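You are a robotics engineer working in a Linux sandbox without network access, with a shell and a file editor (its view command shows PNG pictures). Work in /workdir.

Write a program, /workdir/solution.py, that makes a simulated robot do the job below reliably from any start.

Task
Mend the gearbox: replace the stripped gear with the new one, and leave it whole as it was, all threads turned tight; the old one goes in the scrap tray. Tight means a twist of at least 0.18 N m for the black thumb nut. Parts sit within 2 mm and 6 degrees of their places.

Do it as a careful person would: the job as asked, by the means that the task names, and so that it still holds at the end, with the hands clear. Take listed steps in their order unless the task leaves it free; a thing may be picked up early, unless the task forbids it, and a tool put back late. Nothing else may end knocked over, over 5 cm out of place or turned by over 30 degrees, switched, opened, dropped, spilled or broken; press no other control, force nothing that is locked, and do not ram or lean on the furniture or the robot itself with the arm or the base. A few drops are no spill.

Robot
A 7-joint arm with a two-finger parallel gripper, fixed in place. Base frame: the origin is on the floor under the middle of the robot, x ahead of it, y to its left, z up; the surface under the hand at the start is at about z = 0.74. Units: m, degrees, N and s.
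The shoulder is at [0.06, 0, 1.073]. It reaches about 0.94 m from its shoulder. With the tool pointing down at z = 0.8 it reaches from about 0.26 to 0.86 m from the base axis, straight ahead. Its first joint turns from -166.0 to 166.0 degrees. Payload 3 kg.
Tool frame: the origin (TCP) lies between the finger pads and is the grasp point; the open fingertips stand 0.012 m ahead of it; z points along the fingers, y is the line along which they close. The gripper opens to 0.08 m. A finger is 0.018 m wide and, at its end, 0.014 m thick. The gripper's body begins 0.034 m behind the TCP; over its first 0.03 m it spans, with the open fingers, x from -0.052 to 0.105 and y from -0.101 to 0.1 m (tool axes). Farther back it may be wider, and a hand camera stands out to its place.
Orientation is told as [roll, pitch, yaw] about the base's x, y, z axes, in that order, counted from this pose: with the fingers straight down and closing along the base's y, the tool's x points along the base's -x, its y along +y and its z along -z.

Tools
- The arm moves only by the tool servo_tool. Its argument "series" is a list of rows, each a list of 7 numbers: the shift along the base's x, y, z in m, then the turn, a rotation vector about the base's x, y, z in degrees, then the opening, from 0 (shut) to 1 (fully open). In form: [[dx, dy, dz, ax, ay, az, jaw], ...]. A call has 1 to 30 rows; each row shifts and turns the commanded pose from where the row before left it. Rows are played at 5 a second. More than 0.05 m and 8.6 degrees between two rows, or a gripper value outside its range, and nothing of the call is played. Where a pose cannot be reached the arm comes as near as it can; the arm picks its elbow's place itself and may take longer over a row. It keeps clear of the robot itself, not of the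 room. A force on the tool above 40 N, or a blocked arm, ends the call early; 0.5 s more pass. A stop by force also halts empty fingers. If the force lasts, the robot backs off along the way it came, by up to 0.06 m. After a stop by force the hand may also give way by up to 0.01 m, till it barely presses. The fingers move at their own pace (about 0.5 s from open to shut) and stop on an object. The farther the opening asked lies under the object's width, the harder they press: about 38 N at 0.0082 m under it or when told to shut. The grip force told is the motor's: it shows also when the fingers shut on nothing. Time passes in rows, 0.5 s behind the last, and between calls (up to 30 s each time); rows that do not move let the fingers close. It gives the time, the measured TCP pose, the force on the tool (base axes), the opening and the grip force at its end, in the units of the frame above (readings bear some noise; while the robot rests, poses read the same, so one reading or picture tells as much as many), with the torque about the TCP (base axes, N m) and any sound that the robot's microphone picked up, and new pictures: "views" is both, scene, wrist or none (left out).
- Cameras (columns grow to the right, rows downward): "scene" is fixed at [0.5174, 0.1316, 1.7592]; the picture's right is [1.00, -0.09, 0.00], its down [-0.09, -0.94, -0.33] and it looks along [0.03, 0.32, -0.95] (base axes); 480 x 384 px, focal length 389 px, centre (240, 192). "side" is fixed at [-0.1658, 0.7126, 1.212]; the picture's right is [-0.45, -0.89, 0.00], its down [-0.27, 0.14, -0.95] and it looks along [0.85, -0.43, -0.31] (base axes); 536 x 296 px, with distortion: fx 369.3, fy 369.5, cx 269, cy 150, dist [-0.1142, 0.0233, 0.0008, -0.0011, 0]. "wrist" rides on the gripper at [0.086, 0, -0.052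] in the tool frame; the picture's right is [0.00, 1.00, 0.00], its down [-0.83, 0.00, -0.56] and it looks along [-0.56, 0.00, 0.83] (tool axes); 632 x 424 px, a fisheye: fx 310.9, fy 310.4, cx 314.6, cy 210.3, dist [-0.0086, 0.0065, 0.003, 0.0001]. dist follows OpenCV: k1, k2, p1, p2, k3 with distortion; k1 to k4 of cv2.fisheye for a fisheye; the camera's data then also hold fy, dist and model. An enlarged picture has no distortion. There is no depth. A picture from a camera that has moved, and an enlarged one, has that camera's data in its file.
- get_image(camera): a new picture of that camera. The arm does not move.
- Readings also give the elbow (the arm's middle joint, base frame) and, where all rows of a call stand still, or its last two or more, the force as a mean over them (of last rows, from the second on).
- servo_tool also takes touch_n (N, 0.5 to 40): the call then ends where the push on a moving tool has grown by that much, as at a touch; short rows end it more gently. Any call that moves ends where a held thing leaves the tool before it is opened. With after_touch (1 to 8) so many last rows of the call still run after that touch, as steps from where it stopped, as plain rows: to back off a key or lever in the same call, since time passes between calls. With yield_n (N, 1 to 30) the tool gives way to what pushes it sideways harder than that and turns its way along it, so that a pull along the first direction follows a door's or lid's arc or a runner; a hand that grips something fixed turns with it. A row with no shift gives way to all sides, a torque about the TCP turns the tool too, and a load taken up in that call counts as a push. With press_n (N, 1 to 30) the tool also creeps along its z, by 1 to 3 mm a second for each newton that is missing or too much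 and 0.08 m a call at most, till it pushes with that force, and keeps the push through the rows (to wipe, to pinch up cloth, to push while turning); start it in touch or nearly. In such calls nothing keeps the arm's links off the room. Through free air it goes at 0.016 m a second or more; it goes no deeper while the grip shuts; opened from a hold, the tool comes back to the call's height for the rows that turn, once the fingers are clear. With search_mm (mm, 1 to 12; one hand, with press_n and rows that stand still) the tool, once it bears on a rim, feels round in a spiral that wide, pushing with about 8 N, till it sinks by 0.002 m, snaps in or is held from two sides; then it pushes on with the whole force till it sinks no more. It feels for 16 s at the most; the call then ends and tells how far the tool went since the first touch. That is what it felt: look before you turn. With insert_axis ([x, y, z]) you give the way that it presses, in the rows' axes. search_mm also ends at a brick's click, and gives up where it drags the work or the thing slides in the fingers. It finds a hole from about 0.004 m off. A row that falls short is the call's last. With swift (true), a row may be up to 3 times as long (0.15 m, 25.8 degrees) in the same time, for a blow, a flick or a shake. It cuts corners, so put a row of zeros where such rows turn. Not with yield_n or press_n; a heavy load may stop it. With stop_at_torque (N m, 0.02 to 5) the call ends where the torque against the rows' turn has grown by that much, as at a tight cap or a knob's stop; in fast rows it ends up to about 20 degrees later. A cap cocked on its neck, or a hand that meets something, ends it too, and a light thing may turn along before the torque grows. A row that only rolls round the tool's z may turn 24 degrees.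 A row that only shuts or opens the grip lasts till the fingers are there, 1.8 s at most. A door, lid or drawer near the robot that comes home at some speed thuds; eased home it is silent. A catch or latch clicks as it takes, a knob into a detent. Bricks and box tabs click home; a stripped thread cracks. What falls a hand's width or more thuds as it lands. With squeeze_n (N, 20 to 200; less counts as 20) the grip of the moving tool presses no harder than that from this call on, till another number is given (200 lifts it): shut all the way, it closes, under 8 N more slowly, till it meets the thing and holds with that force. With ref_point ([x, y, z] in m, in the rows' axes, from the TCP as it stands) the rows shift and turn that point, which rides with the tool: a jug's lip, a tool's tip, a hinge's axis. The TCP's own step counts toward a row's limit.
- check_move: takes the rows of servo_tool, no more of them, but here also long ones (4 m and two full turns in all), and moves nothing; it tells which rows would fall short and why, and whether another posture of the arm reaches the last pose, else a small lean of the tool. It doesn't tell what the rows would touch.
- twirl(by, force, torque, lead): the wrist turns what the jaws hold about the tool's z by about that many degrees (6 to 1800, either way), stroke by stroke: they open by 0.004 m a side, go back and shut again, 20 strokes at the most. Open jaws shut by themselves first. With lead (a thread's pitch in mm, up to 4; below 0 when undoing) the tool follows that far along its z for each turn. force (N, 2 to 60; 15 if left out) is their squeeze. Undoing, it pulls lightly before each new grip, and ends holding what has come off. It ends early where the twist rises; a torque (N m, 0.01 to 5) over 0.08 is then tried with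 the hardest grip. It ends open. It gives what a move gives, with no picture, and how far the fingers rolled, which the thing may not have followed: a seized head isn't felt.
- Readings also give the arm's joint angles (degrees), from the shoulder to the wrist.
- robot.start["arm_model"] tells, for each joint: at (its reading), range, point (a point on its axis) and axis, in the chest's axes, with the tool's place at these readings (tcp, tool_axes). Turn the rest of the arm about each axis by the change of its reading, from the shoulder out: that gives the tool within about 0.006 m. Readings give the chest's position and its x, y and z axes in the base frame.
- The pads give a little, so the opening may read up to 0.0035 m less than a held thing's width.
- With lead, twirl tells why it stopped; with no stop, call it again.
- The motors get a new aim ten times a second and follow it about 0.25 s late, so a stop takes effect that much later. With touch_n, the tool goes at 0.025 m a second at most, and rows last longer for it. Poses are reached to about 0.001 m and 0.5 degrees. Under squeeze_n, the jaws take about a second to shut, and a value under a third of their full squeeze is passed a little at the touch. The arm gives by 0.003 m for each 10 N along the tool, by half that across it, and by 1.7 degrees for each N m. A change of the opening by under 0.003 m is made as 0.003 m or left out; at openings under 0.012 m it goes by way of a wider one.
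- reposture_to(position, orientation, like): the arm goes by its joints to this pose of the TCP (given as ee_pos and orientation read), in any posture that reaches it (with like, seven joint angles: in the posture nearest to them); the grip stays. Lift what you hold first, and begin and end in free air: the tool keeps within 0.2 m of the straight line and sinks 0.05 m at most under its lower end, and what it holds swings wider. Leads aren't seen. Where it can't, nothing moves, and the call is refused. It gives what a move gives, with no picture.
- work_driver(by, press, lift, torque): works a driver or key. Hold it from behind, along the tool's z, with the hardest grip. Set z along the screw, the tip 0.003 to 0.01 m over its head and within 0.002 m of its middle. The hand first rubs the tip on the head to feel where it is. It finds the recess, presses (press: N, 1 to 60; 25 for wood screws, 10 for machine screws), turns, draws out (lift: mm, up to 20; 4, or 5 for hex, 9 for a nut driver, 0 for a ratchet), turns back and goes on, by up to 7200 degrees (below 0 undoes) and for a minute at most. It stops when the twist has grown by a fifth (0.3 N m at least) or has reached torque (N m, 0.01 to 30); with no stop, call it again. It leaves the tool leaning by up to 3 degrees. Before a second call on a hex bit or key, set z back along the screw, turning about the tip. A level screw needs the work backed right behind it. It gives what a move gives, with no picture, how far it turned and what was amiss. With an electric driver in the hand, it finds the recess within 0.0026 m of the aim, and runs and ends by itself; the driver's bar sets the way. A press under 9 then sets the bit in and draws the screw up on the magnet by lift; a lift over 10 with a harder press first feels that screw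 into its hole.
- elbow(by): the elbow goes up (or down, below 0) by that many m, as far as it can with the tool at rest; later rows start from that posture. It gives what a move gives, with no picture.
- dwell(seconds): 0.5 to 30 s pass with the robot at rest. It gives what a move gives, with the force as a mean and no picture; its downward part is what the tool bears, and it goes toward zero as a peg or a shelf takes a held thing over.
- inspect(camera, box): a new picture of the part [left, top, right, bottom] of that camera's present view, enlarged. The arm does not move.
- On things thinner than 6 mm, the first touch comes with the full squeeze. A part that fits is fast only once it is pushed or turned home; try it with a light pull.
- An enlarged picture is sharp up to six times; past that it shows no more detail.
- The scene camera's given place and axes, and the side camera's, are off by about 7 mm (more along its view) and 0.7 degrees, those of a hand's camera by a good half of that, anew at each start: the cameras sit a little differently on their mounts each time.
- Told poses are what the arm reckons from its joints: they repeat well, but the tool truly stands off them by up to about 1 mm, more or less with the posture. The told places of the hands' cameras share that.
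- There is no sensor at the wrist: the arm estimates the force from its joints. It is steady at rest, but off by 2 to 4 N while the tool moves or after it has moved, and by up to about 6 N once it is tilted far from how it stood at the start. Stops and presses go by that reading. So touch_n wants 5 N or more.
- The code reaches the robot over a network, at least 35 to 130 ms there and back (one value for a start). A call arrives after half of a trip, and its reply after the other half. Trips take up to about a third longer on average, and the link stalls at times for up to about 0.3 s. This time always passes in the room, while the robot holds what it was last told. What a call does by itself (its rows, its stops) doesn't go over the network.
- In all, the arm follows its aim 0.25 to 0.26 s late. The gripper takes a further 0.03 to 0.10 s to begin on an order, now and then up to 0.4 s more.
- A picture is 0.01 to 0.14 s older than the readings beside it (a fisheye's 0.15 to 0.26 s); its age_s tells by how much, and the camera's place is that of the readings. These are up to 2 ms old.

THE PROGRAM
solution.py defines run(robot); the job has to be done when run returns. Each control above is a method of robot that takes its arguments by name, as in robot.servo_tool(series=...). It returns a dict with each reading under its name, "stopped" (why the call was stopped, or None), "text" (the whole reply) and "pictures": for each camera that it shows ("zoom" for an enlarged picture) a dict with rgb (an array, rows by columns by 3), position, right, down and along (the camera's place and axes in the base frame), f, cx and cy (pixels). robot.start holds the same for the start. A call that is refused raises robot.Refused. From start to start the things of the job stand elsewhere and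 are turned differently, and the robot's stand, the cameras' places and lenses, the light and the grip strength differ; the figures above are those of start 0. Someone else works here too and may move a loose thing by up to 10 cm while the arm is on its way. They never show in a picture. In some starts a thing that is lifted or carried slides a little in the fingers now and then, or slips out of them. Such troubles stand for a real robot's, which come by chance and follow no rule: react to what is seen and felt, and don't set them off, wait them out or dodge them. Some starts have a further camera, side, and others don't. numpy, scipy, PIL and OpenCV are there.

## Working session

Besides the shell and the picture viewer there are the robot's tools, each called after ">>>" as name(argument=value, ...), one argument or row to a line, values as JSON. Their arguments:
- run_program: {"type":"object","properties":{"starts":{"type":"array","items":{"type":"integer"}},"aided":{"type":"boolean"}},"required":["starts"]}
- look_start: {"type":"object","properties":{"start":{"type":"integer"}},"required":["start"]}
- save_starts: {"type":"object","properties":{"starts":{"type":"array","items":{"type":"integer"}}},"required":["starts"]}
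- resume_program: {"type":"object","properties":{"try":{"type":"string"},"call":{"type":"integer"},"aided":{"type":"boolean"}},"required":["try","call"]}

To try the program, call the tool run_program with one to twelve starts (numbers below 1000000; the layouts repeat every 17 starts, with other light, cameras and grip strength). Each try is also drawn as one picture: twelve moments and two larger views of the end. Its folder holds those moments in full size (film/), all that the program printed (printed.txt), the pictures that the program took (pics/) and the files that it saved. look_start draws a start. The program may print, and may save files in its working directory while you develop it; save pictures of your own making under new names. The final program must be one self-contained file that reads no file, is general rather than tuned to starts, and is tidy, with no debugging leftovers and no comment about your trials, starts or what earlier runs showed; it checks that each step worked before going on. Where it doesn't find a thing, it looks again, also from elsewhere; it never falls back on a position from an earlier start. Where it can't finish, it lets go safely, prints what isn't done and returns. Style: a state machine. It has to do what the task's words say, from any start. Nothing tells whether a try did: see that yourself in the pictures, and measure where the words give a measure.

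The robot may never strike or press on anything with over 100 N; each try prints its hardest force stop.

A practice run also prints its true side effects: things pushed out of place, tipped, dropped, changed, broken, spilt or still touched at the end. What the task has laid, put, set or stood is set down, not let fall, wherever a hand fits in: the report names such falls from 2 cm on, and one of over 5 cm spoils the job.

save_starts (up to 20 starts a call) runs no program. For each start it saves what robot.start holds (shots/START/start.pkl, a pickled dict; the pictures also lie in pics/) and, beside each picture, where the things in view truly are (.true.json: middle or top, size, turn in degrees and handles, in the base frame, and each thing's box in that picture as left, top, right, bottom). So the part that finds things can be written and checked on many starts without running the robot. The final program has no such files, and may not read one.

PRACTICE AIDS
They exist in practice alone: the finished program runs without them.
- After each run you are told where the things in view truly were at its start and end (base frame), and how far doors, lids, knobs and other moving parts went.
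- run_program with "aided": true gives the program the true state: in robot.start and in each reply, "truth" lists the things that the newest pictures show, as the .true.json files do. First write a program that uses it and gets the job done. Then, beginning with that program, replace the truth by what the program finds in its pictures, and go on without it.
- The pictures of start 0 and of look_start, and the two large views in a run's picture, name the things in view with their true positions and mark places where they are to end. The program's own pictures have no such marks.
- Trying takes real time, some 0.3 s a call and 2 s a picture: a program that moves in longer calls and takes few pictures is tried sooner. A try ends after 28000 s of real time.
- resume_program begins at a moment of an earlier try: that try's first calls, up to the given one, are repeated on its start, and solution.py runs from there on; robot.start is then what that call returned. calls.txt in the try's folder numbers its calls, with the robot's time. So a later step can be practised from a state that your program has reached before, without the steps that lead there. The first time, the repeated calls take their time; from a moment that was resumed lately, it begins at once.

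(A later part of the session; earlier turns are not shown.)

```bash
cd /workdir; cat src/55_parts.py src/56_site.py src/57_hand.py
```

```text
# ---------------------------------------------------------------------------------- the parts

SEATED, HELD, LOOSE, SCRAPPED = "on the gearbox", "in the hand", "on the bench", "in the tray"
ASTRAY, LOST = "lying astray", "not found"
PITCH, THREAD_LENGTH = 1.0 * MM, 6.0 * MM


def is_yellow(red, yellow, bright):
    return (yellow > 0.25) & (red > -0.08) & (red < 0.3)


def is_orange(red, yellow, bright):
    return (yellow > 0.22) & (red > 0.3)


def is_red(red, yellow, bright):
    return (yellow < 0.22) & (red > 0.35)


def is_blue(red, yellow, bright):
    return (yellow < -0.35) & (red < -0.25)


def is_dark(red, yellow, bright):
    return (yellow < 0.0) & (yellow > -0.45) & (np.abs(red + 0.1) < 0.2) & ((bright < -0.6) | (yellow < -0.17))


def is_beige(red, yellow, bright):
    return (yellow < -0.04) & (yellow > -0.3) & (red < 0.0) & (bright > -0.6)


@dataclass(eq=False)
class Part:
    name: str
    shape: Shape
    bulk: Prism                     # the room it takes up
    colour: object                  # tells its tints from others
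    width: float = 0.0              # where the fingers take it
    grip_height: float = 0.0        # the tool's height over its underside
    seat_at: tuple = (0.0, 0.0)     # along the plate and over the plate's underside, in mm
    pin_top: float = 0.0            # the top of what it is put on, in mm over the plate's underside
    place: str = SEATED
    pose: Pose = None
    seat: Pose = None
    unscrewed: float = 0.0          # for a nut: how far its thread is undone, as a length
    tight: bool = True

    @property
    def is_round(self):
        return not any(self.bulk.stretch)

    @property
    def size(self):
        return tuple(2 * (self.bulk.radius + stretch) * MM for stretch in self.bulk.stretch)

    @property
    def centre(self):
        return self.shape.height / 2 * UP

    @property
    def middle(self):
        return self.pose(self.centre)

    @cached_property
    def hull(self):
        solids = self.shape.smooth.solids
        return np.concatenate([body.rim(z, 5.0)[:, 0] for body in solids for z in (body.low, body.high)]) * MM

    @cached_property
    def core(self):
        """Points well inside the part."""
        cores = [replace(body, radius=0.65 * body.radius) for body in self.shape.solids]
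        return np.concatenate([body.rim((body.low + body.high) / 2, 12.0)[:, 0] for body in cores]) * MM

    @property
    def solids(self):
        """What the part consists of, as (pose, prism)."""
        return [(self.pose, body) for body in ([TRAY_FLOOR, *TRAY_WALLS] if self.shape is TRAY else self.shape.smooth.solids)]

    @property
    def bodies(self):
        """Upright bodies that take up the room of the part as it lies."""
        if self.pose.tilt < 8.0:
            return self.solids
        heights = (self.pose(self.hull)[:, 2] - self.middle[2]) / MM
        return [(Pose.level(self.middle, self.pose.yaw), replace(self.bulk, low=heights.min(), high=heights.max()))]

    def toppled(self, pose):
        """How far from upright the part is at a pose; some parts stand as well on their heads."""
        return min(pose.tilt, 180.0 - pose.tilt) if self.shape in (SPACER, PLATE) else pose.tilt

    def ways_to_lie(self, yaw):
        """Poses on a level floor, with the middle over the origin."""
        if self.is_round:
            tilts = np.arange(0.0, 91.0 if self.shape is SPACER else 181.0, 15.0)
            turns = [turn(tilt * heading(side)) for tilt in tilts
                     for side in np.linspace(0, 360, max(1, round(24 * np.sin(np.radians(tilt)))), endpoint=False)]
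        else:
            turns = [turn([0, 0, yaw + half + skew]) @ turn([0, slope, 0]) @ turn([roll, 0, 0])
                     for half, skew, slope, roll in product((0, 180), steps(10, 2.5), steps(28, 7), steps(40, 20))]
        return [Pose([*-(axes @ self.centre)[:2], -(self.hull @ axes[2]).min()], axes) for axes in turns]


def make_parts():
    nuts = [Part(f"{side} thumb nut", NUT, Prism(13.0, 0.0, 14.0), is_dark, 0.0255, 0.0145, (x, 8.0), STUD_TOP)
            for side, x in zip(("left", "right"), STUDS)]
    plate = Part("top plate", PLATE, PLATE_BODY, is_red, 0.034, 0.0135, (0.0, 0.0), STUD_TOP)
    double = Part("double gear", DOUBLE, Prism(23.0, 0.0, 29.0), is_dark, 0.0155, 0.029, (DOUBLE_SHAFT, -30.0), SHAFT_TOP)
    spacer = Part("spacer", SPACER, Prism(7.0, 0.0, 9.0), is_blue, 0.0135, 0.0135, (OUTPUT_SHAFT, -10.0), SHAFT_TOP)
    old, new = (Part(name, GEAR, Prism(26.0, 0.0, 20.0), colour, 0.0155, 0.022, (OUTPUT_SHAFT, -30.0), SHAFT_TOP, place)
                for name, colour, place in [("stripped gear", is_beige, SEATED), ("new gear", is_yellow, LOST)])
    tray = Part("scrap tray", TRAY, TRAY_BODY, is_orange, place=LOST)
    return nuts, plate, double, spacer, old, new, tray


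# ---------------------------------------------------------------------------------- the workplace

class Workplace:
    """What is known of the gearbox, of the bench round it and of the things on both."""

    def __init__(self):
        self.nuts, self.plate, self.double, self.spacer, self.old, self.new, self.tray = make_parts()
        self.things = [*self.nuts, self.plate, self.double, self.spacer, self.old, self.new, self.tray]
        self.box = self.bench = None
        self.chart = self.clutter = self.furniture = None

    def set_gearbox(self, box):
        self.box, self.bench = box, box.shifted(-PLATE_SEAT * UP)
        for part in self.things:
            part.pose = part.seat = box @ Pose([part.seat_at[0] * MM, 0, part.seat_at[1] * MM])

    def others(self, part):
        """The other things whose places are known."""
        return [thing for thing in self.things if thing is not part and thing.place not in (HELD, LOST)]

    @property
    def fixtures(self):
        return [(self.box, body) for body in [BOARD, BASE, *LIPS, *UPRIGHTS]]

    def terrain(self, without=None):
        bodies = [body for thing in self.others(without) for body in thing.bodies]
        return Terrain(self.chart, self.clutter, self.fixtures + bodies)

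    def solids(self, without):
        return self.fixtures + [solid for thing in self.others(without) for solid in thing.solids]

    def screens(self, part):
        """What may stand between a camera and a part."""
        return [(self.box, body) for body in UPRIGHTS] + [
            (other.pose, body) for other in self.others(part) if other.place == SEATED for body in other.shape.solids]

    # reading a chart

    def enter(self, chart):
        self.chart = chart
        self.locate()
        known = [self.covered([(thing.pose, thing.bulk)], 0.008) for thing in self.things if thing.place == LOOSE]
        self.clutter = chart.clutter(np.any([self.gearbox_cells(BOARD)] + known, 0))
        if self.furniture is None:
            self.furniture = ndimage.binary_dilation(self.clutter > 0, iterations=3)

    def covered(self, bodies, margin):
        return np.any([self.chart.covered(pose, body, margin) for pose, body in bodies], 0)

    def gearbox_cells(self, *more):
        return self.covered([(self.box, body) for body in [*SUPERSTRUCTURE, *more]], 0.005)

    def patches(self, thing):
        """Patches of a thing's colour, with how ill their size fits it if it stands upright."""
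        ignored = np.zeros_like(self.chart.seen)
        if thing.colour in (is_dark, is_beige):
            ignored = self.gearbox_cells() | self.furniture
        return [(pose, max(abs(side - size) / (0.008 + 0.2 * size) for side, size in zip(sides, thing.size)))
                for pose, *sides in self.chart.patches(thing.colour, thing.shape.height / 2, ignored)]

    def locate(self):
        """Gives each thing on the bench the patch of its colour and size nearest to where it was."""
        sought = [thing for thing in self.things if thing.place == LOOSE
                  or (thing.place == LOST and (thing is self.tray or self.furniture is None))]
        pairs = [(apart(pose.origin, thing.pose.origin) + 0.05 * misfit, thing, pose)
                 for thing in sought for pose, misfit in self.patches(thing) if misfit < 1.3]
        for thing in sought:
            thing.place = LOST
        for _, thing, pose in sorted(pairs, key=lambda pair: pair[0]):
            taken = any(other.place == LOOSE and other.colour == thing.colour and apart(other.pose.origin, pose.origin) < 0.01
                        for other in sought)
            if thing.place == LOST and not taken:
                if thing is self.tray and self.old.place == SCRAPPED:
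                    self.old.pose = self.old.pose.shifted(pose.origin - thing.pose.origin)
                thing.place, thing.pose = LOOSE, pose

    def likely_spots(self, part):
        """Where to look for a missing part: at patches of its colour, and where a chart would not show it."""
        last = Pose.level([*part.middle[:2], self.bench.origin[2]], part.pose.yaw)
        known = [other for other in self.others(part) if other is not self.tray and other.place != SEATED]
        patches = [(pose, misfit) for pose, misfit in self.patches(part) if misfit < 4.0
                   and all(other.bulk.gap(other.pose.local(pose.origin) / MM) > 2.0 for other in known)]
        patches = sorted(patches, key=lambda patch: apart(patch[0].origin, last.origin) + 0.1 * patch[1])[:4]
        hidden = [self.bench @ Pose([x, y, 0]) for x, y in product((-0.07, 0.0, 0.07), (-0.022, 0.022))]
        hidden.sort(key=lambda pose: apart(pose.origin, last.origin))
        return ([pose for pose, misfit in patches if misfit < 1.3] + [last]
                + [pose for pose, misfit in patches if misfit >= 1.3] + hidden)

    def take_note(self, part, pose):
        """Tells from its pose where a part has got to."""
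        part.pose = pose
        middle, height = part.middle, self.bench.local(pose(part.hull))[:, 2].min()
        self.clutter[self.covered(part.bodies, 0.014) & ~self.furniture] = 0.0
        level = part.toppled(pose) < 8.0
        raised = middle[2] - part.seat(part.centre)[2]
        on_pin = level and apart(middle, part.seat.origin) < 3.0 * MM
        if on_pin and part in self.nuts and 2.5 * MM < raised < THREAD_LENGTH + 3.0 * MM:
            part.place, part.tight, part.unscrewed = SEATED, False, min(raised, THREAD_LENGTH)
            part.pose = part.seat.shifted(part.unscrewed * UP)
        elif on_pin and abs(raised) <= 2.5 * MM and (part.is_round or abs(wrap(pose.yaw - part.seat.yaw)) < 5.0):
            part.place, part.pose, part.unscrewed = SEATED, part.seat, 0.0
        elif part is self.old and self.in_tray(middle):
            part.place = SCRAPPED
        elif level and height < 2.5 * MM and self.terrain(without=part).room_at(middle) > part.size[1] / 2:
            part.place, part.pose = LOOSE, Pose.level([*middle[:2], self.bench.origin[2]], pose.yaw)
        else:
            part.place = ASTRAY

    def in_tray(self, point):
        local = self.tray.pose.local(point) / MM
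        return self.tray.place == LOOSE and TRAY_BODY.gap(local) < -15.0 and local[2] < TRAY_BODY.high + 4.0

    def bar(self, spot, radius=0.02):
        """Notes that something unknown stands at a spot."""
        self.clutter[np.linalg.norm(self.chart.points - spot, axis=-1) < radius] = 0.03


# ---------------------------------------------------------------------------------- handling parts

CARRY_SQUEEZE, UNDO_SQUEEZE, TIGHTEN_SQUEEZE = 32.0, 45.0, 38.0
CARRY_HEIGHT = 0.035            # over the bare bench: above any loose part, wherever it may have got to
PLAY = 0.012                    # how much wider than a part the fingers are held to go round it
LEANS = steps(45.0, 3.0)


def off_centre(grip):
    """Grips a little beside or short of one, for tight places, each with a cost."""
    for shift in np.array(list(product((0, -6, 6), (0, -4, 4), (0, -3, -6, -9)))):
        yield Pose(grip(shift * MM), grip.axes), 0.1 * float(shift @ shift)


class Hand:
    """Takes, carries and leaves parts, and plans the poses for that."""

    def __init__(self, arm, site):
        self.arm, self.site = arm, site
        self.part = self.held = None    # the carried part, and its pose in the tool's frame
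        self.span = 0.0                 # its width between the fingers
        self.proper = False             # whether it is held in the way that it is fitted
        self.misses = []                # grips that have failed since a part was last lifted

    @property
    def pose(self):
        return self.arm.tool @ self.held

    @property
    def tilt(self):
        return 180.0 - self.held.tilt

    @property
    def work_yaw(self):
        """The tool's yaw along the gearbox."""
        box = self.site.box
        return min((box.yaw, box.yaw + 180), key=lambda yaw: abs(wrap(self.arm.azimuth(box.origin) - yaw - ROLL_MIDDLE)))

    # taking and leaving

    def check_width(self, part, span):
        if abs(self.arm.opening - span) > (0.005 if part.place == ASTRAY else 0.003):
            raise Trouble(f"the fingers do not hold the {part.name}")

    def check_hold(self):
        self.check_width(self.part, self.span)

    def come_down(self, part, grip, span):
        """Brings the open fingers down round a part, from where they hover over it."""
        arm = self.arm
        above = Pose([*grip.origin[:2], arm.aim.origin[2]], grip.axes)
        arm.move(above, rest=2, jaw=span + PLAY)
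        arm.settle(above, 0.8 * MM)
        if arm.feel_down(arm.tool.origin[2] - grip.origin[2], push=8.0):
            if arm.tool.origin[2] > grip.origin[2] + (0.006 if part.place == ASTRAY else 0.003):
                raise Trouble(f"the fingers met something over the {part.name}")
            arm.rise(1.0 * MM)

    def take(self, part, grip, span):
        self.come_down(part, grip, span)
        self.arm.shut(CARRY_SQUEEZE)
        self.check_width(part, span)
        self.lift(part)

    def lift(self, part):
        """Raises the part between the shut fingers, which have squared it up, clear of what it stands on."""
        arm = self.arm
        seen = arm.tool.inverse() @ part.pose
        axis, side = unit(seen.axes[:, 2] * [1, 0, 1]), np.copysign(1.0, seen.axes[1, 1]) * NORTH
        by_faces = abs(seen.axes[1, 2]) > 0.7
        axes = seen.axes if by_faces else np.column_stack([np.cross(side, axis), side, axis])
        self.held = Pose(seen(part.centre) * [1, 0, 1] - axes @ part.centre, axes)
        self.part, self.span, self.proper, self.misses = part, arm.opening, part.place != ASTRAY, []
        rise = self.site.box.origin[2] + part.pin_top * MM + 0.006 - part.pose.origin[2]
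        if part.place != SEATED:
            rise = self.site.terrain(without=part).lift_needed(part.pose(part.hull), 0.02)
        part.place = HELD
        note("PICK", part.name)
        arm.rise(max(rise, 0.003), step=0.006)
        self.check_hold()

    def release(self, place):
        """Notes that the carried part is no longer in the hand."""
        self.part.place, self.part.pose = place, self.pose
        self.part = self.held = None
        note("DROP")

    def let_go(self, place):
        self.release(place)
        self.arm.open(self.span + PLAY)
        self.arm.rise(0.035)

    # going places

    def route(self, goal, terrain):
        """The corners of a way that keeps a carried part over the bare bench, where that is no long way round."""
        arm = self.arm
        ends = [arm.aim.origin, goal.origin]
        if self.part is None:
            return ends
        hull = self.held(self.part.hull[::2]) @ arm.aim.axes.T
        corners = self.site.box(grid(EAST, steps(0.15, 0.15), NORTH, np.array([-0.095, 0.095])))
        corners[:, 2] = np.mean(ends, 0)[2]

        def cost(way):
            length = length_along(way)[-1]
            points = spread_along(way, int(length / 0.01) + 1)
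            beyond = np.maximum(arm.distance(points) - max(0.76, *arm.distance(np.array(ends))), 0)
            return length * np.mean(1.0 + 100.0 * terrain.tops_near(points[:, None] + hull).max(1) + 200.0 * beyond)

        return min(([ends[0], *vias, ends[1]] for count in (0, 1, 2) for vias in permutations(corners, count)), key=cost)

    def drawn_in(self, pose, terrain):
        """A pose shifted so far that it is within the arm's reach, and that the hand keeps off the walls."""
        arm = self.arm
        pose = pose.shifted(-arm.overreach(pose) * heading(arm.azimuth(pose.origin)))
        for _ in range(20):
            if not terrain.near_wall(arm.underside(pose, FULL_OPENING)):
                break
            pose = pose.shifted(0.01 * heading(bearing(self.site.box.origin - pose.origin)))
        return pose

    def travel(self, goal, jaw=None):
        """Goes to a pose as low as is safe, rising over what stands on the way."""
        arm, terrain = self.arm, self.site.terrain()
        way = self.route(goal, terrain)
        path = arm.line_to(goal, int(np.ceil(length_along(way)[-1] / 0.02)))
        path = [Pose(origin, pose.axes) for origin, pose in zip(spread_along(way, len(path)), path)]
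        path = [arm.aim] + [self.drawn_in(pose, terrain) for pose in path]
        heights = np.array([pose.origin[2] + max(0.0, self.lift_needed(pose, terrain, jaw)) for pose in path])
        index = np.arange(len(path))
        heights = np.max(heights - 0.025 * np.maximum(np.abs(index[:, None] - index) - 1, 0), 1)
        poses, last = [], arm.aim
        for pose in [Pose([*low.origin[:2], z], low.axes) for low, z in zip(path, heights)] + [goal]:
            count = int(np.ceil(np.linalg.norm(pose.origin - last.origin) / 0.035 - 1e-6))
            poses += [Pose(origin, last.axes) for origin in np.linspace(last.origin, pose.origin, count + 1)[1:-1]] + [pose]
            last = pose
        arm.follow(poses, rest=2, jaw=jaw)

    def lift_needed(self, pose, terrain, jaw=None):
        carried = [] if self.part is None else [(pose @ self.held)(self.part.hull)]
        points = np.concatenate([self.arm.underside(pose, max(self.arm.opening, jaw or 0.0))] + carried)
        return terrain.lift_needed(points, CARRY_HEIGHT)

    def hover(self, pose, height, jaw=None):
        """Goes to at least a height over a pose, clear of what stands there."""
        height = max(height, self.lift_needed(pose, self.site.terrain(), jaw))
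        self.travel(pose.shifted(height * UP), jaw)

    # choosing poses

    def roomiest(self, options, terrain):
        """Of (pose, span, cost) for the tool, the one within reach that leaves the hand most room."""
        arm, work_yaw = self.arm, self.work_yaw

        def plain_cost(option):
            pose, _, cost = option
            lean = 180.0 - pose.tilt
            cost += 25.0 * sum(apart(pose.origin, miss.origin) < 0.02 and np.sum(pose.axes * miss.axes) > 2.9
                               for miss in self.misses)
            return (cost + 3000.0 * arm.overreach(pose) + 0.3 * lean + 0.003 * abs(wrap(tool_yaw(pose) - work_yaw))
                    + 100.0 * (abs(arm.roll_at(pose) - ROLL_MIDDLE) > ROLL_SWING - max(0.0, lean - 15.0)))

        best, least = None, np.inf
        for cost, (pose, span, _) in sorted(zip(map(plain_cost, options), options), key=lambda pair: pair[0]):
            if cost >= least:
                break
            cost += terrain.crowding(np.concatenate([arm.underside(pose, span + PLAY), pose(finger_points(span))]))
            if cost < least:
                best, least = (pose, span), cost
        if best is None or arm.overreach(best[0]) > 0.012:
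            raise Trouble("the place is out of reach")
        note("plan", self.site.box.local(best[0].origin), "roll", arm.roll_at(best[0]), "lean", 180 - best[0].tilt, "span", best[1], "over", arm.overreach(best[0]), "crowd", terrain.crowding(arm.underside(best[0], best[1] + PLAY)), "cost", float(least))
        return best

    def proper_grip(self, part):
        """The pose and span for taking a part that stands on the bench; far out, the fingers have to lean."""
        yaws = self.arm.yaws_at(part.pose.origin) if part.is_round else [part.pose.yaw, part.pose.yaw + 180]
        options = []
        for lean, yaw in product(LEANS, yaws):
            tip = FINGERTIP * np.cos(np.radians(lean)) + 0.009 * np.sin(np.radians(abs(lean)))
            pose = tool_pose(part.pose.origin + (part.grip_height - FINGERTIP + tip) * UP, yaw, lean)
            options.append((pose.shifted(-0.008 * pose.axes[:, 2] * [1, 1, 0]), part.width, 0.0))
        return self.roomiest(options, self.site.terrain(without=part))

    def righting_grip(self, part):
        """The pose and span for taking a part as it lies, such that the hand can then turn it upright."""
        square_to = part.pose.axes[:, 2 if part.is_round else 0]
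        yaws = [bearing(square_to), bearing(square_to) + 180, *self.arm.yaws_at(part.middle)]
        yaws = [yaw for yaw in yaws if abs(heading(yaw + 90) @ square_to) < (0.15 if part.is_round else 0.01)]
        bodies, options = part.shape.smooth.bodies, []
        for body, yaw, lean in product(bodies, yaws, LEANS[::2]):
            span = 2 * (body.radius + body.stretch[1]) * MM
            tilt = min(part.toppled(Pose(axes=turn((last - lean) * heading(yaw + 90)) @ part.pose.axes))
                       for last in np.arange(-21.0, 43.0, 9.0))
            central = tool_pose(part.pose((body.low + body.high) / 2 * MM * UP), yaw, lean)
            for pose, cost in off_centre(central):
                levels = part.pose.local(pose(finger_points(span)))[:, 2] / MM
                if all(other.radius <= body.radius or levels.min() > other.high + 1 or levels.max() < other.low - 1
                       for other in bodies):
                    options.append((pose, span, cost + 0.6 * max(0.0, tilt - 25.0)))
        if part.shape in (NUT, SPACER) and abs(part.pose.tilt - 90.0) < 12.0:
            options += [(pose, part.shape.height, cost + 45.0) for side in (-90, 90)
                        for pose, cost in off_centre(tool_pose(part.middle, bearing(square_to) + side))]
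        return self.roomiest(options, self.site.terrain(without=part))

    def resting_pose(self, point, yaws, terrain, uprightness):
        """The tool's pose that has the carried part touch a floor at a point, as upright as is asked and can be."""
        hull, options = self.held(self.part.hull), []
        for lean, yaw in product(LEANS, yaws):
            pose = tool_pose([0, 0, 0], yaw, lean)
            lowest = pose(hull)[:, 2].min()
            fall = max(0.0, lowest - pose(finger_points(self.span))[:, 2].min() + 1.0 * MM)
            foot = [*(pose @ self.held)(self.part.centre)[:2], lowest - fall]
            cost = uprightness * self.part.toppled(pose @ self.held) + 1500.0 * fall
            options.append((pose.shifted(point - foot), self.span, cost))
        return self.roomiest(options, terrain)[0]

    def fitting_pose(self, point):
        """The tool's pose that has the carried part upright at a point, and turned as on its seat."""
        axes = tool_pose(point, self.work_yaw).axes
        if self.tilt > 2.0 or not self.part.is_round:
            axes = turn(unit(np.cross(axes @ self.held.axes[:, 2], UP)) * self.tilt) @ axes
        if not self.part.is_round:
            axes = turn([0, 0, wrap(self.part.seat.yaw - Pose(axes=axes @ self.held.axes).yaw)]) @ axes
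        return Pose(point - axes @ self.held.origin, axes)

    def free_spot(self, terrain):
        """A place on the bench, near the gearbox, with room round the carried part."""
        part, bench = self.part, self.site.bench
        local = level_shifts(0.3, 0.01)
        spots = bench(local)
        spine = np.linspace(-1, 1, 9)[:, None] * part.bulk.stretch[0] * MM * bench.axes[:, 0]
        room = terrain.room_at(spots[:, None] + spine).min(1) - part.size[1] / 2
        cost = (np.linalg.norm(spots - part.seat.origin, axis=1) + np.linalg.norm(spots - self.pose.origin, axis=1) / 2
                + 10.0 * np.maximum((0.04 if self.proper else 0.07) - room, 0)
                + 10.0 * np.maximum(0.12 - PLATE_BODY.gap(local / MM) * MM, 0)
                + 10.0 * np.maximum(np.abs(self.arm.distance(spots) - 0.57) - 0.15, 0))
        cost[room < 0.012] = np.inf
        if not np.isfinite(cost.min()):
            raise Trouble("there is no room on the bench")
        return spots[np.argmin(cost)]
```

```bash
cd /workdir; cat src/58_sight.py src/30_fit.py src/90_dev.py
```

```text
# ---------------------------------------------------------------------------------- looking at parts

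GOOD_FIT = 0.45


class Sight:
    """Measures things with the camera on the hand."""

    def __init__(self, arm, site, hand):
        self.arm, self.site, self.hand = arm, site, hand

    def screens(self, part):
        screens = self.arm.finger_screens() + self.site.screens(part)
        if self.hand.part not in (None, part):
            screens += [(self.hand.pose, body) for body in self.hand.part.shape.solids]
        return screens

    def calibrate(self, views, fits, height=None):
        """Fits the camera's seat on the hand and the gearbox to all views together; `height` is the plate's, if felt."""
        rows = np.concatenate([np.hstack([np.eye(3), -view.told.axes]) for view in views] + [0.1 * np.eye(6)[3:]])
        wanted = np.concatenate([fit.pose.origin for fit in fits] + [np.zeros(3)])
        if height is not None:
            rows, wanted = np.vstack([rows, 100 * np.eye(6)[2]]), np.append(wanted, 100 * height)
        solution = np.linalg.lstsq(rows, wanted, rcond=None)[0]
        fit = refine(views, CLOSED_TOP, Pose.level(solution[:3], fits[-1].pose.yaw),
                     [0.003, 0.003, 0.003 * (height is None), 0, 0, 1], np.array([2, 1.5, 1, 0.7, 0.5, 0.5]) * MM,
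                     mount=np.append(solution[3:], np.zeros(3)), mount_spread=[0.005] * 3 + [0.5] * 3)
        note("calib", fit.pose.origin, fit.pose.yaw, fit.mount, fit.quality)
        if fit.quality < GOOD_FIT:
            raise Trouble("the views of the gearbox do not agree")
        self.arm.mount = fit.mount
        return fit.pose

    def look_at(self, part, reach, give=0.0):
        """Measures a thing that stands level near where it is thought to be; tells whether it is there."""
        site, screens = self.site, self.screens(part)
        view = self.arm.close_up(part.middle, 0.575 * part.size[0] + reach + 0.004)
        halves = (0, 180) if part is site.plate and part.place == LOOSE else (0,)
        coarseness = (0.7 if part.is_round else 1.2 if part is site.plate else 2.5) * MM
        skews = [0.0] if part.is_round else steps(8.0, 1.5)
        spread = [0.004 - give, 0.004 - give, give, 0, 0, 0 if part.is_round else 2]
        fits = [match(view, part.shape, [part.pose.moved([0, 0, 0, 0, 0, half + skew]) for skew in skews],
                      level_shifts(reach, coarseness), spread, screens, coarseness) for half in halves]
        fit = max(fits, key=lambda fit: fit.quality)
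        note("look", part.name, (fit.pose.origin - part.pose.origin) / MM, fit.pose.origin, *[f.quality for f in fits])
        dump("look", view=view, shape=part.name, guess=part.pose, fit=fit, screens=screens, tool=self.arm.tool, box=site.box)
        found = fit.quality > (0.72 if part is site.tray else GOOD_FIT)
        if found:
            part.pose = fit.pose
        return found

    def look_in_hand(self):
        """Measures how the carried part sits between the fingers; tells whether it was made out."""
        hand, part, tool = self.hand, self.hand.part, self.arm.tool
        hand.check_hold()
        view = self.arm.close_up(hand.pose(part.centre), part.size[0] / 2 + 0.012)
        tilts = steps(12.0, 4.0) if part.is_round else steps(8.0, 1.0)
        poses = [tool @ Pose(axes=turn([0, tilt, 0])) @ hand.held for tilt in tilts]
        shifts = grid(tool.axes[:, 0], steps(0.01, 0.7 * MM), tool.axes[:, 2], steps(0.01, 0.7 * MM))
        spread = [0.004, 0.001, 0.004, 0.7, 4.0, 0 if part.is_round else 0.7]
        fit = match(view, part.shape, poses, shifts, spread, self.screens(part))
        seen = tool.inverse() @ fit.pose
        note("hand", part.name, (seen.origin - hand.held.origin) / MM, seen.origin / MM, seen.axes[:, 2], fit.quality)
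        dump("hand", view=view, shape=part.name, guess=hand.pose, fit=fit, screens=self.screens(part), tool=tool)
        if fit.quality < GOOD_FIT:
            return False
        if part.is_round:
            axis = seen.axes[:, 2]
            across = unit(np.cross(NORTH, axis))
            seen.axes = np.column_stack([across, np.cross(axis, across), axis])
        hand.held = seen
        return True

    def viewpoints(self, point, distance):
        """Three poses of the tool that show a point from all round; for a far point they lean towards it."""
        azimuth = self.arm.azimuth(point)
        for lean in (0.0, 10.0, 20.0, 30.0, 40.0):
            slant = Pose(point, turn(-lean * heading(azimuth + 90)))
            rolls = ROLL_MIDDLE + (120.0 - lean) * np.array([-1, 0, 1])
            poses = [slant @ tool_pose(distance * UP, azimuth - roll) for roll in rolls]
            if not any(self.arm.overreach(pose) for pose in poses):
                return poses if self.arm.roll < ROLL_MIDDLE else poses[::-1]
        raise Trouble("the place is out of reach")

    def examine(self, part, spot, reach=0.03):
        """Looks for a part near a spot on the bench, however it may lie; gives the best fit."""
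        site = self.site
        terrain = site.terrain()
        pile = terrain.tops_near(spot.origin + level_shifts(reach + 0.01, 0.01)).max()
        point, views = spot.origin + (0.01 + min(pile, 0.05) / 2) * UP, []
        for pose in self.viewpoints(point, 0.06 + part.size[0] / 2):
            self.hand.hover(self.hand.drawn_in(pose, terrain), 0.0, jaw=FULL_OPENING)
            views.append(self.arm.close_up(point, part.size[0] / 2 + reach + 0.015))
        masks = [site.chart.mask(view, part.colour) for view in views]
        fit = find_part(views, masks, part, spot, reach, min(pile, 0.07), site.solids(part), site.screens(part))
        note("examine", part.name, site.box.local(spot.origin), site.box.local(fit.pose(part.centre)), "tilt", fit.pose.tilt, fit.quality)
        dump("examine", views=views, wood=site.chart.wood, shape=part.name, spot=spot, reach=reach, pile=pile, fit=fit, box=site.box, screens=site.screens(part), others=[(o.name, o.place, o.pose) for o in site.others(part)])
        return fit


def find_part(views, masks, part, spot, reach, pile, solids, screens):
    """Tries all ways in which a part can lie near a spot, on the bench or on things up to `pile` high."""
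    shape, cell = part.shape.smooth, np.clip(part.size[0] / 25, 1.0 * MM, 2.0 * MM)
    poses = [pose.shifted(spot.origin) for pose in part.ways_to_lie(spot.yaw)]
    first, last = np.array([-reach, -reach, -2.0 * MM]), np.array([reach, reach, pile + 4.0 * MM])
    extent = np.concatenate([pose(part.hull) for pose in poses])
    volume = Volume(views, masks, extent.min(0) + first - 2 * cell, extent.max(0) + last + 2 * cell, cell)
    volume.colour[within(volume.points, solids)] = -2.0
    tries = []
    for pose in poses:
        shift, score = volume.best_shift(shape, part.core, pose, first, last)
        tries.append((score, pose.shifted(shift)))
    tries.sort(key=lambda pair: -pair[0])
    spread = [0.003, 0.003, 0.003, 8.0, 8.0, 0 if part.is_round else 3.0]
    fits = [refine(views, shape, pose, spread, np.array([1.5, 1.0, 0.7, 0.5, 0.5]) * cell, screens) for _, pose in tries[:6]]
    for fit in fits:
        colour = np.mean([sample(mask, view.project(fit.pose(part.core))[None]) for view, mask in zip(views, masks)])
        if colour < 0.3 or within(fit.pose(part.hull), solids, 2.0).mean() > 0.08:
            fit.quality = 0.0
    return max(fits, key=lambda fit: fit.quality * sum(
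        shape.evidence(shape.outline(fit.pose, view.camera.origin, screens)) for view in views))

# ---------------------------------------------------------------------------------- fitting shapes

def edge_headings(view, segments):
    """The directions across segments in a picture, as doubled angles."""
    along = unit(np.diff(view.project(segments), axis=1)[:, 0])
    return np.column_stack([along[:, 1] ** 2 - along[:, 0] ** 2, -2 * along[:, 0] * along[:, 1]])


def seek(view, shape, poses, shifts, coarseness, screens=()):
    """The best of these poses, each tried at all shifts (base axes)."""
    directions = view.edge_directions(max(1.0, coarseness * view.pixels_per_metre(poses[0].origin)))
    best = (-1.0, poses[0])
    for pose in poses:
        segments = pose(shape.outline(pose, view.camera.origin, screens))
        if len(segments) < 10:
            continue
        found = sample(directions, view.project(segments.mean(1) + shifts[:, None]))
        scores = np.einsum("snk,nk->s", found, edge_headings(view, segments)) / len(segments)
        k = int(np.argmax(scores))
        if scores[k] > best[0]:
            best = (float(scores[k]), pose.shifted(shifts[k]))
    return best[1]


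def nearest_edges(view, ends, reach, blur):
    """For segments in pixels: their normals, how far along these an edge lies, and how clear it is."""
    shades, grain = view.shades(blur)
    middles, span = ends.mean(1), ends[:, 1] - ends[:, 0]
    normals = unit(span)[:, ::-1] * [1, -1]
    step = max(0.5, blur / 2)
    offsets = steps(2.5 * reach + 2 * step, step)
    places = middles[:, None] + offsets[:, None] * normals[:, None]
    profile = np.mean([sample(shades, places + part * span[:, None]) for part in (-0.3, 0.0, 0.3)], 0)
    slope = np.linalg.norm(np.gradient(profile, step, axis=1), axis=-1)
    before, here, after = slope[:, :-2], slope[:, 1:-1], slope[:, 2:]
    clearness = here ** 2 / (here ** 2 + grain ** 2) * ((here >= before) & (here > after))
    merit = clearness * here ** 0.25 * np.exp(-0.5 * (offsets[1:-1] / reach) ** 2)
    rows, best = np.arange(len(ends)), merit.argmax(1)
    before, here, after = before[rows, best], here[rows, best], after[rows, best]
    fraction = np.clip((after - before) / (2 * (2 * here - before - after) + 1e-9), -0.5, 0.5)
    inside = view.shows(places[:, 0]) & view.shows(places[:, -1])
    return normals, offsets[best + 1] + fraction * step, clearness[rows, best] * inside, inside


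@dataclass
class Fit:
    pose: Pose
    quality: float
    mount: np.ndarray = field(default_factory=lambda: np.zeros(6))


def refine(views, shape, pose, spread, reaches, screens=(), mount=None, mount_spread=np.zeros(6)):
    """Draws the shape's edges onto those of the pictures.

    `spread` tells how far the pose may give in its own six freedoms, `reaches` how far from the
    outline an edge is looked for in each round. With `mount` the camera's seat is fitted as well.
    """
    spreads = np.concatenate([spread, mount_spread])
    free = np.flatnonzero(spreads)
    state = np.concatenate([np.zeros(6), np.zeros(6) if mount is None else mount])

    def camera(view, values):
        return view.camera if mount is None else view.told.moved(values[6:])

    def pixels(view, points, values):
        return view.project(pose.moved(values[:6])(points), camera(view, values))

    quality = 0.0
    for reach in reaches:
        slopes, misses, weights, agreeing = [], [], [], []
        for view in views:
            scale = view.pixels_per_metre(pose.origin)
            segments = shape.outline(pose.moved(state[:6]), camera(view, state).origin, screens)
            if len(segments) < 10:
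                return Fit(pose, 0.0)
            width = max(1.0, reach * scale)
            normals, offsets, clearness, inside = nearest_edges(
                view, pixels(view, segments, state), width, np.clip(0.15 * MM * scale, 0.8, 2.0))
            middles = segments.mean(1)
            now = pixels(view, middles, state)
            moves = [pixels(view, middles, state + 1e-3 * spreads * (np.arange(12) == k)) - now for k in free]
            slopes.append(1e3 * np.einsum("knd,nd->nk", moves, normals) / width)
            misses.append(offsets / width)
            weights.append(clearness)
            close = np.abs(offsets) < width
            agreeing.append((clearness * close)[inside])
        slopes, misses, weights = (np.concatenate(part) for part in (slopes, misses, weights))
        change = np.zeros(len(free))
        for _ in range(4):
            trust = weights / (1 + (2 * (misses - slopes @ change)) ** 2)
            change = np.linalg.solve((slopes.T * trust) @ slopes + np.eye(len(free)),
                                     slopes.T @ (trust * misses) - state[free] / spreads[free])
        state[free] += change * spreads[free]
        agreeing = np.concatenate(agreeing)
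        quality = float(agreeing.sum() / max(len(agreeing), 0.5 * len(misses)))
    return Fit(pose.moved(state[:6]), quality, state[6:])


def match(view, shape, poses, shifts, spread, screens=(), coarseness=0.7 * MM):
    """Finds a shape near the given poses: a coarse search, then its edges, then a gear's teeth."""
    reaches = np.array([1.2, 0.8, 0.5, 0.4, 0.4]) * coarseness
    if not isinstance(shape, Gear):
        return refine([view], shape, seek(view, shape, poses, shifts, coarseness, screens), spread, reaches, screens)
    fits = []
    for rough, blur in [(shape.smooth, 1.6 * MM), (shape.hub, 0.7 * MM), (shape.smooth, 0.9 * MM)]:
        hub = refine([view], shape.hub, seek(view, rough, poses, shifts, blur, screens), spread, reaches, screens)
        fits.append(match_teeth(view, shape, hub.pose, spread, screens))
        if fits[-1].quality > 0.78:
            break
    return max(fits, key=lambda fit: fit.quality)


def match_teeth(view, gear, pose, spread, screens):
    """A hub tells its distance and tilt only roughly; the teeth round it tell them well."""
    top, (ahead, across, _) = Pose([0, 0, gear.height]), pose.axes.T
    if spread[2]:
        nudges = np.multiply.outer(steps(0.011, 0.5 * MM), unit(pose(top.origin) - view.camera.origin))
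    else:
        nudges = grid(ahead, steps(1.5 * MM, 0.3 * MM), across, steps(1.5 * MM, 0.3 * MM))
    poses = [pose @ top @ Pose(axes=turn([0, tilt, 0]) @ turn([0, 0, spin])) @ top.inverse()
             for tilt in steps(1.5 * spread[4], 1.5) for spin in np.arange(7) * 360.0 / 7 / gear.teeth]
    pose = seek(view, gear, poses, nudges, 0.3 * MM, screens)
    return refine([view], gear, pose, [*spread[:5], 3.0], np.array([0.6, 0.4, 0.3, 0.3]) * MM, screens)


def fit_top(view, guess, reach):
    """The closed gearbox's top near a guess, whichever way round it stands."""
    step = max(1.5 * MM, reach / 14)
    fits = [match(view, CLOSED_TOP, [guess.moved([0, 0, 0, 0, 0, half + a]) for a in steps(8, 2)],
                  level_shifts(reach, step), [0.01, 0.01, 0.01, 1, 1, 2], coarseness=step) for half in (0, 180)]
    return max(fits, key=lambda fit: fit.quality)


class Volume:
    """What several views show along the lines through a block of space, for trying a shape all over it."""

    def __init__(self, views, masks, low, high, cell):
        self.views, self.low, self.cell = views, low, cell
        size = np.ceil((high - low) / cell).astype(int)[::-1] + 1
        self.points = low + cell * np.moveaxis(np.indices(size)[::-1], 0, -1)
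        self.edges, self.colour = [], np.zeros(size, np.float32)
        for view, mask in zip(views, masks):
            pixels = view.project(self.points).reshape(-1, size[2], 2)
            directions = view.edge_directions(max(1.0, cell * view.pixels_per_metre((low + high) / 2)))
            self.edges.append([sample(directions[..., k].copy(), pixels).reshape(size) for k in (0, 1)])
            self.colour += sample(mask, pixels).reshape(size) / len(views)

    def windows(self, points, counts):
        for corner in np.round((points - self.low) / self.cell).astype(int):
            yield tuple(slice(first, first + count) for first, count in zip(corner[::-1], counts[::-1]))

    def best_shift(self, shape, core, pose, first, last):
        """The shift between two corners at which the shape's edges and its core's colour fit best, and how well."""
        counts = ((last - first) / self.cell).astype(int)
        score = 0.25 * np.mean([self.colour[window] for window in self.windows(pose(core) + first, counts)], 0)
        for view, (cosine, sine) in zip(self.views, self.edges):
            outline = pose(shape.outline(pose, view.camera.origin))
            segments = outline[::int(np.ceil(self.cell / MM / shape.spacing))]
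            weights = edge_headings(view, segments) * shape.evidence(outline) / len(segments) / len(self.views)
            for window, (a, b) in zip(self.windows(segments.mean(1) + first, counts), weights.tolist()):
                score += a * cosine[window] + b * sine[window]
        index = np.unravel_index(np.argmax(score), score.shape)
        return first + self.cell * np.array(index[::-1]), float(score[index])

# ---- development only
import pickle as _pickle, time as _time
np.set_printoptions(suppress=True, linewidth=200, precision=4)
_log = open('log.txt' if '__file__' in globals() and __file__.endswith('solution.py') else '/dev/null', 'w', buffering=1)
def lp(*a): print(*a, file=_log)
_state = dict(held=None, drops=0)
INJECT, MOST_DROPS, SEED, ONLY = 0.025, 4, 1, ()
def note(*a):
    if a[0] == 'PICK': _state['held'] = a[1]
    if a[0] == 'DROP': _state['held'] = None
    if a[0] == 'STATE': _state['state'] = a[1]
    lp('   #', *[round(x, 3) if isinstance(x, float) else x for x in a])
_truth = [None]
class Logged:
    def __init__(s, r):
        s._r = r; s.start = r.start; s.Refused = r.Refused; s.n = 0; s.opening = 0.08; s.rng = np.random.default_rng(int(abs(sum(r.start['joint angles'])) * 1000) + SEED)
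    def __getattr__(s, name):
        def f(**k):
            slip = False
            if INJECT and name == 'servo_tool' and _state['held'] and (not ONLY or _state['held'] in ONLY) and 'touch_n' not in k and _state['drops'] < MOST_DROPS:
                rows = np.array(k['series']); moving = np.flatnonzero(np.linalg.norm(rows[:, :3], axis=1) > 0.003)
                hit = moving[s.rng.random(len(moving)) < INJECT]
                if len(hit):
                    slip = True; _state['drops'] += 1
                    rows = rows[:min(hit[0] + 2, 29)]; rows[min(hit[0], len(rows) - 1):, 6] = min(1.0, s.opening / 0.08 + 0.3)
                    k = dict(k, series=rows.tolist())
            try:
                r = getattr(s._r, name)(**k)
                if slip:
                    s._r.servo_tool(series=[[0, 0, 0.03, 0, 0, 0, rows[-1, 6]]] * 1, views='none')
                    r = dict(s._r.servo_tool(series=[[0, 0, 0, 0, 0, 0, 0]], views='none'))
                    r['stopped'] = 'stopped in row 1: the held thing left the tool (injected)'; r['text'] += '\n' + r['stopped']
                s.opening = r.get('opening', s.opening)
            except s.Refused as e:
                lp('REFUSED', name, k, e); raise
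            s.n += 1
            if r.get('truth'): _truth[:] = [r['truth']]
            o = {a: b for a, b in k.items() if a not in ('series', 'views')}
            if 'series' in k: o['n'] = len(k['series'])
            if 'ee_pos' in r:
                j = r['joint angles']
                extra = [l for l in r['text'].split('\n') if not l.startswith(('clock', 'ee_pos', 'orientation', 'wrist_force', 'mean force', 'moment', 'opening', 'grasp_force', 'joint angles', 'elbow', 'chest', 'stops so far', 'joints allow'))]
                lp(s.n, name[:5], o, r['clock'], r['ee_pos'], r['orientation'], 'F', r.get('mean force') or r['wrist_force'], 'Mz', r['moment'][2], 'w', r['opening'], r['grasp_force'], 'j', int(j[0]), int(j[2]), int(j[6]), 'e%.2f' % r['elbow'][2], ' | '.join(extra).replace('the force on the tool changed by as much as was asked; the commanded pose now lies on the row', 'TOUCH@').split('@')[0][:200])
            else: lp(s.n, name, o)
            return r
        return f
_run = run
def run(robot):
    _run(Logged(robot))
_dumps = [0]
def dump(kind, **k):
    _dumps[0] += 1
    def plain(x):
        if isinstance(x, Pose): return ('Pose', x.origin, x.axes)
        if isinstance(x, Prism): return ('Prism', x.radius, x.low, x.high, x.x, x.y, x.stretch)
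        if isinstance(x, Fit): return ('Fit', plain(x.pose), x.quality)
        if isinstance(x, View): return ('View', x.lens, cv2.imencode('.png', x.rgb)[1], plain(x.camera))
        if isinstance(x, Chart): return ('Chart', plain(x.frame), x.tints.astype(np.float16), x.seen)
        if isinstance(x, (list, tuple)): return [plain(y) for y in x]
        return x
    k['truth'] = _truth[0]
    lp('   @ dump', _dumps[0], kind)
    with open('d%03d_%s.pkl' % (_dumps[0], kind), 'wb') as f: _pickle.dump({a: plain(b) for a, b in k.items()}, f)
```

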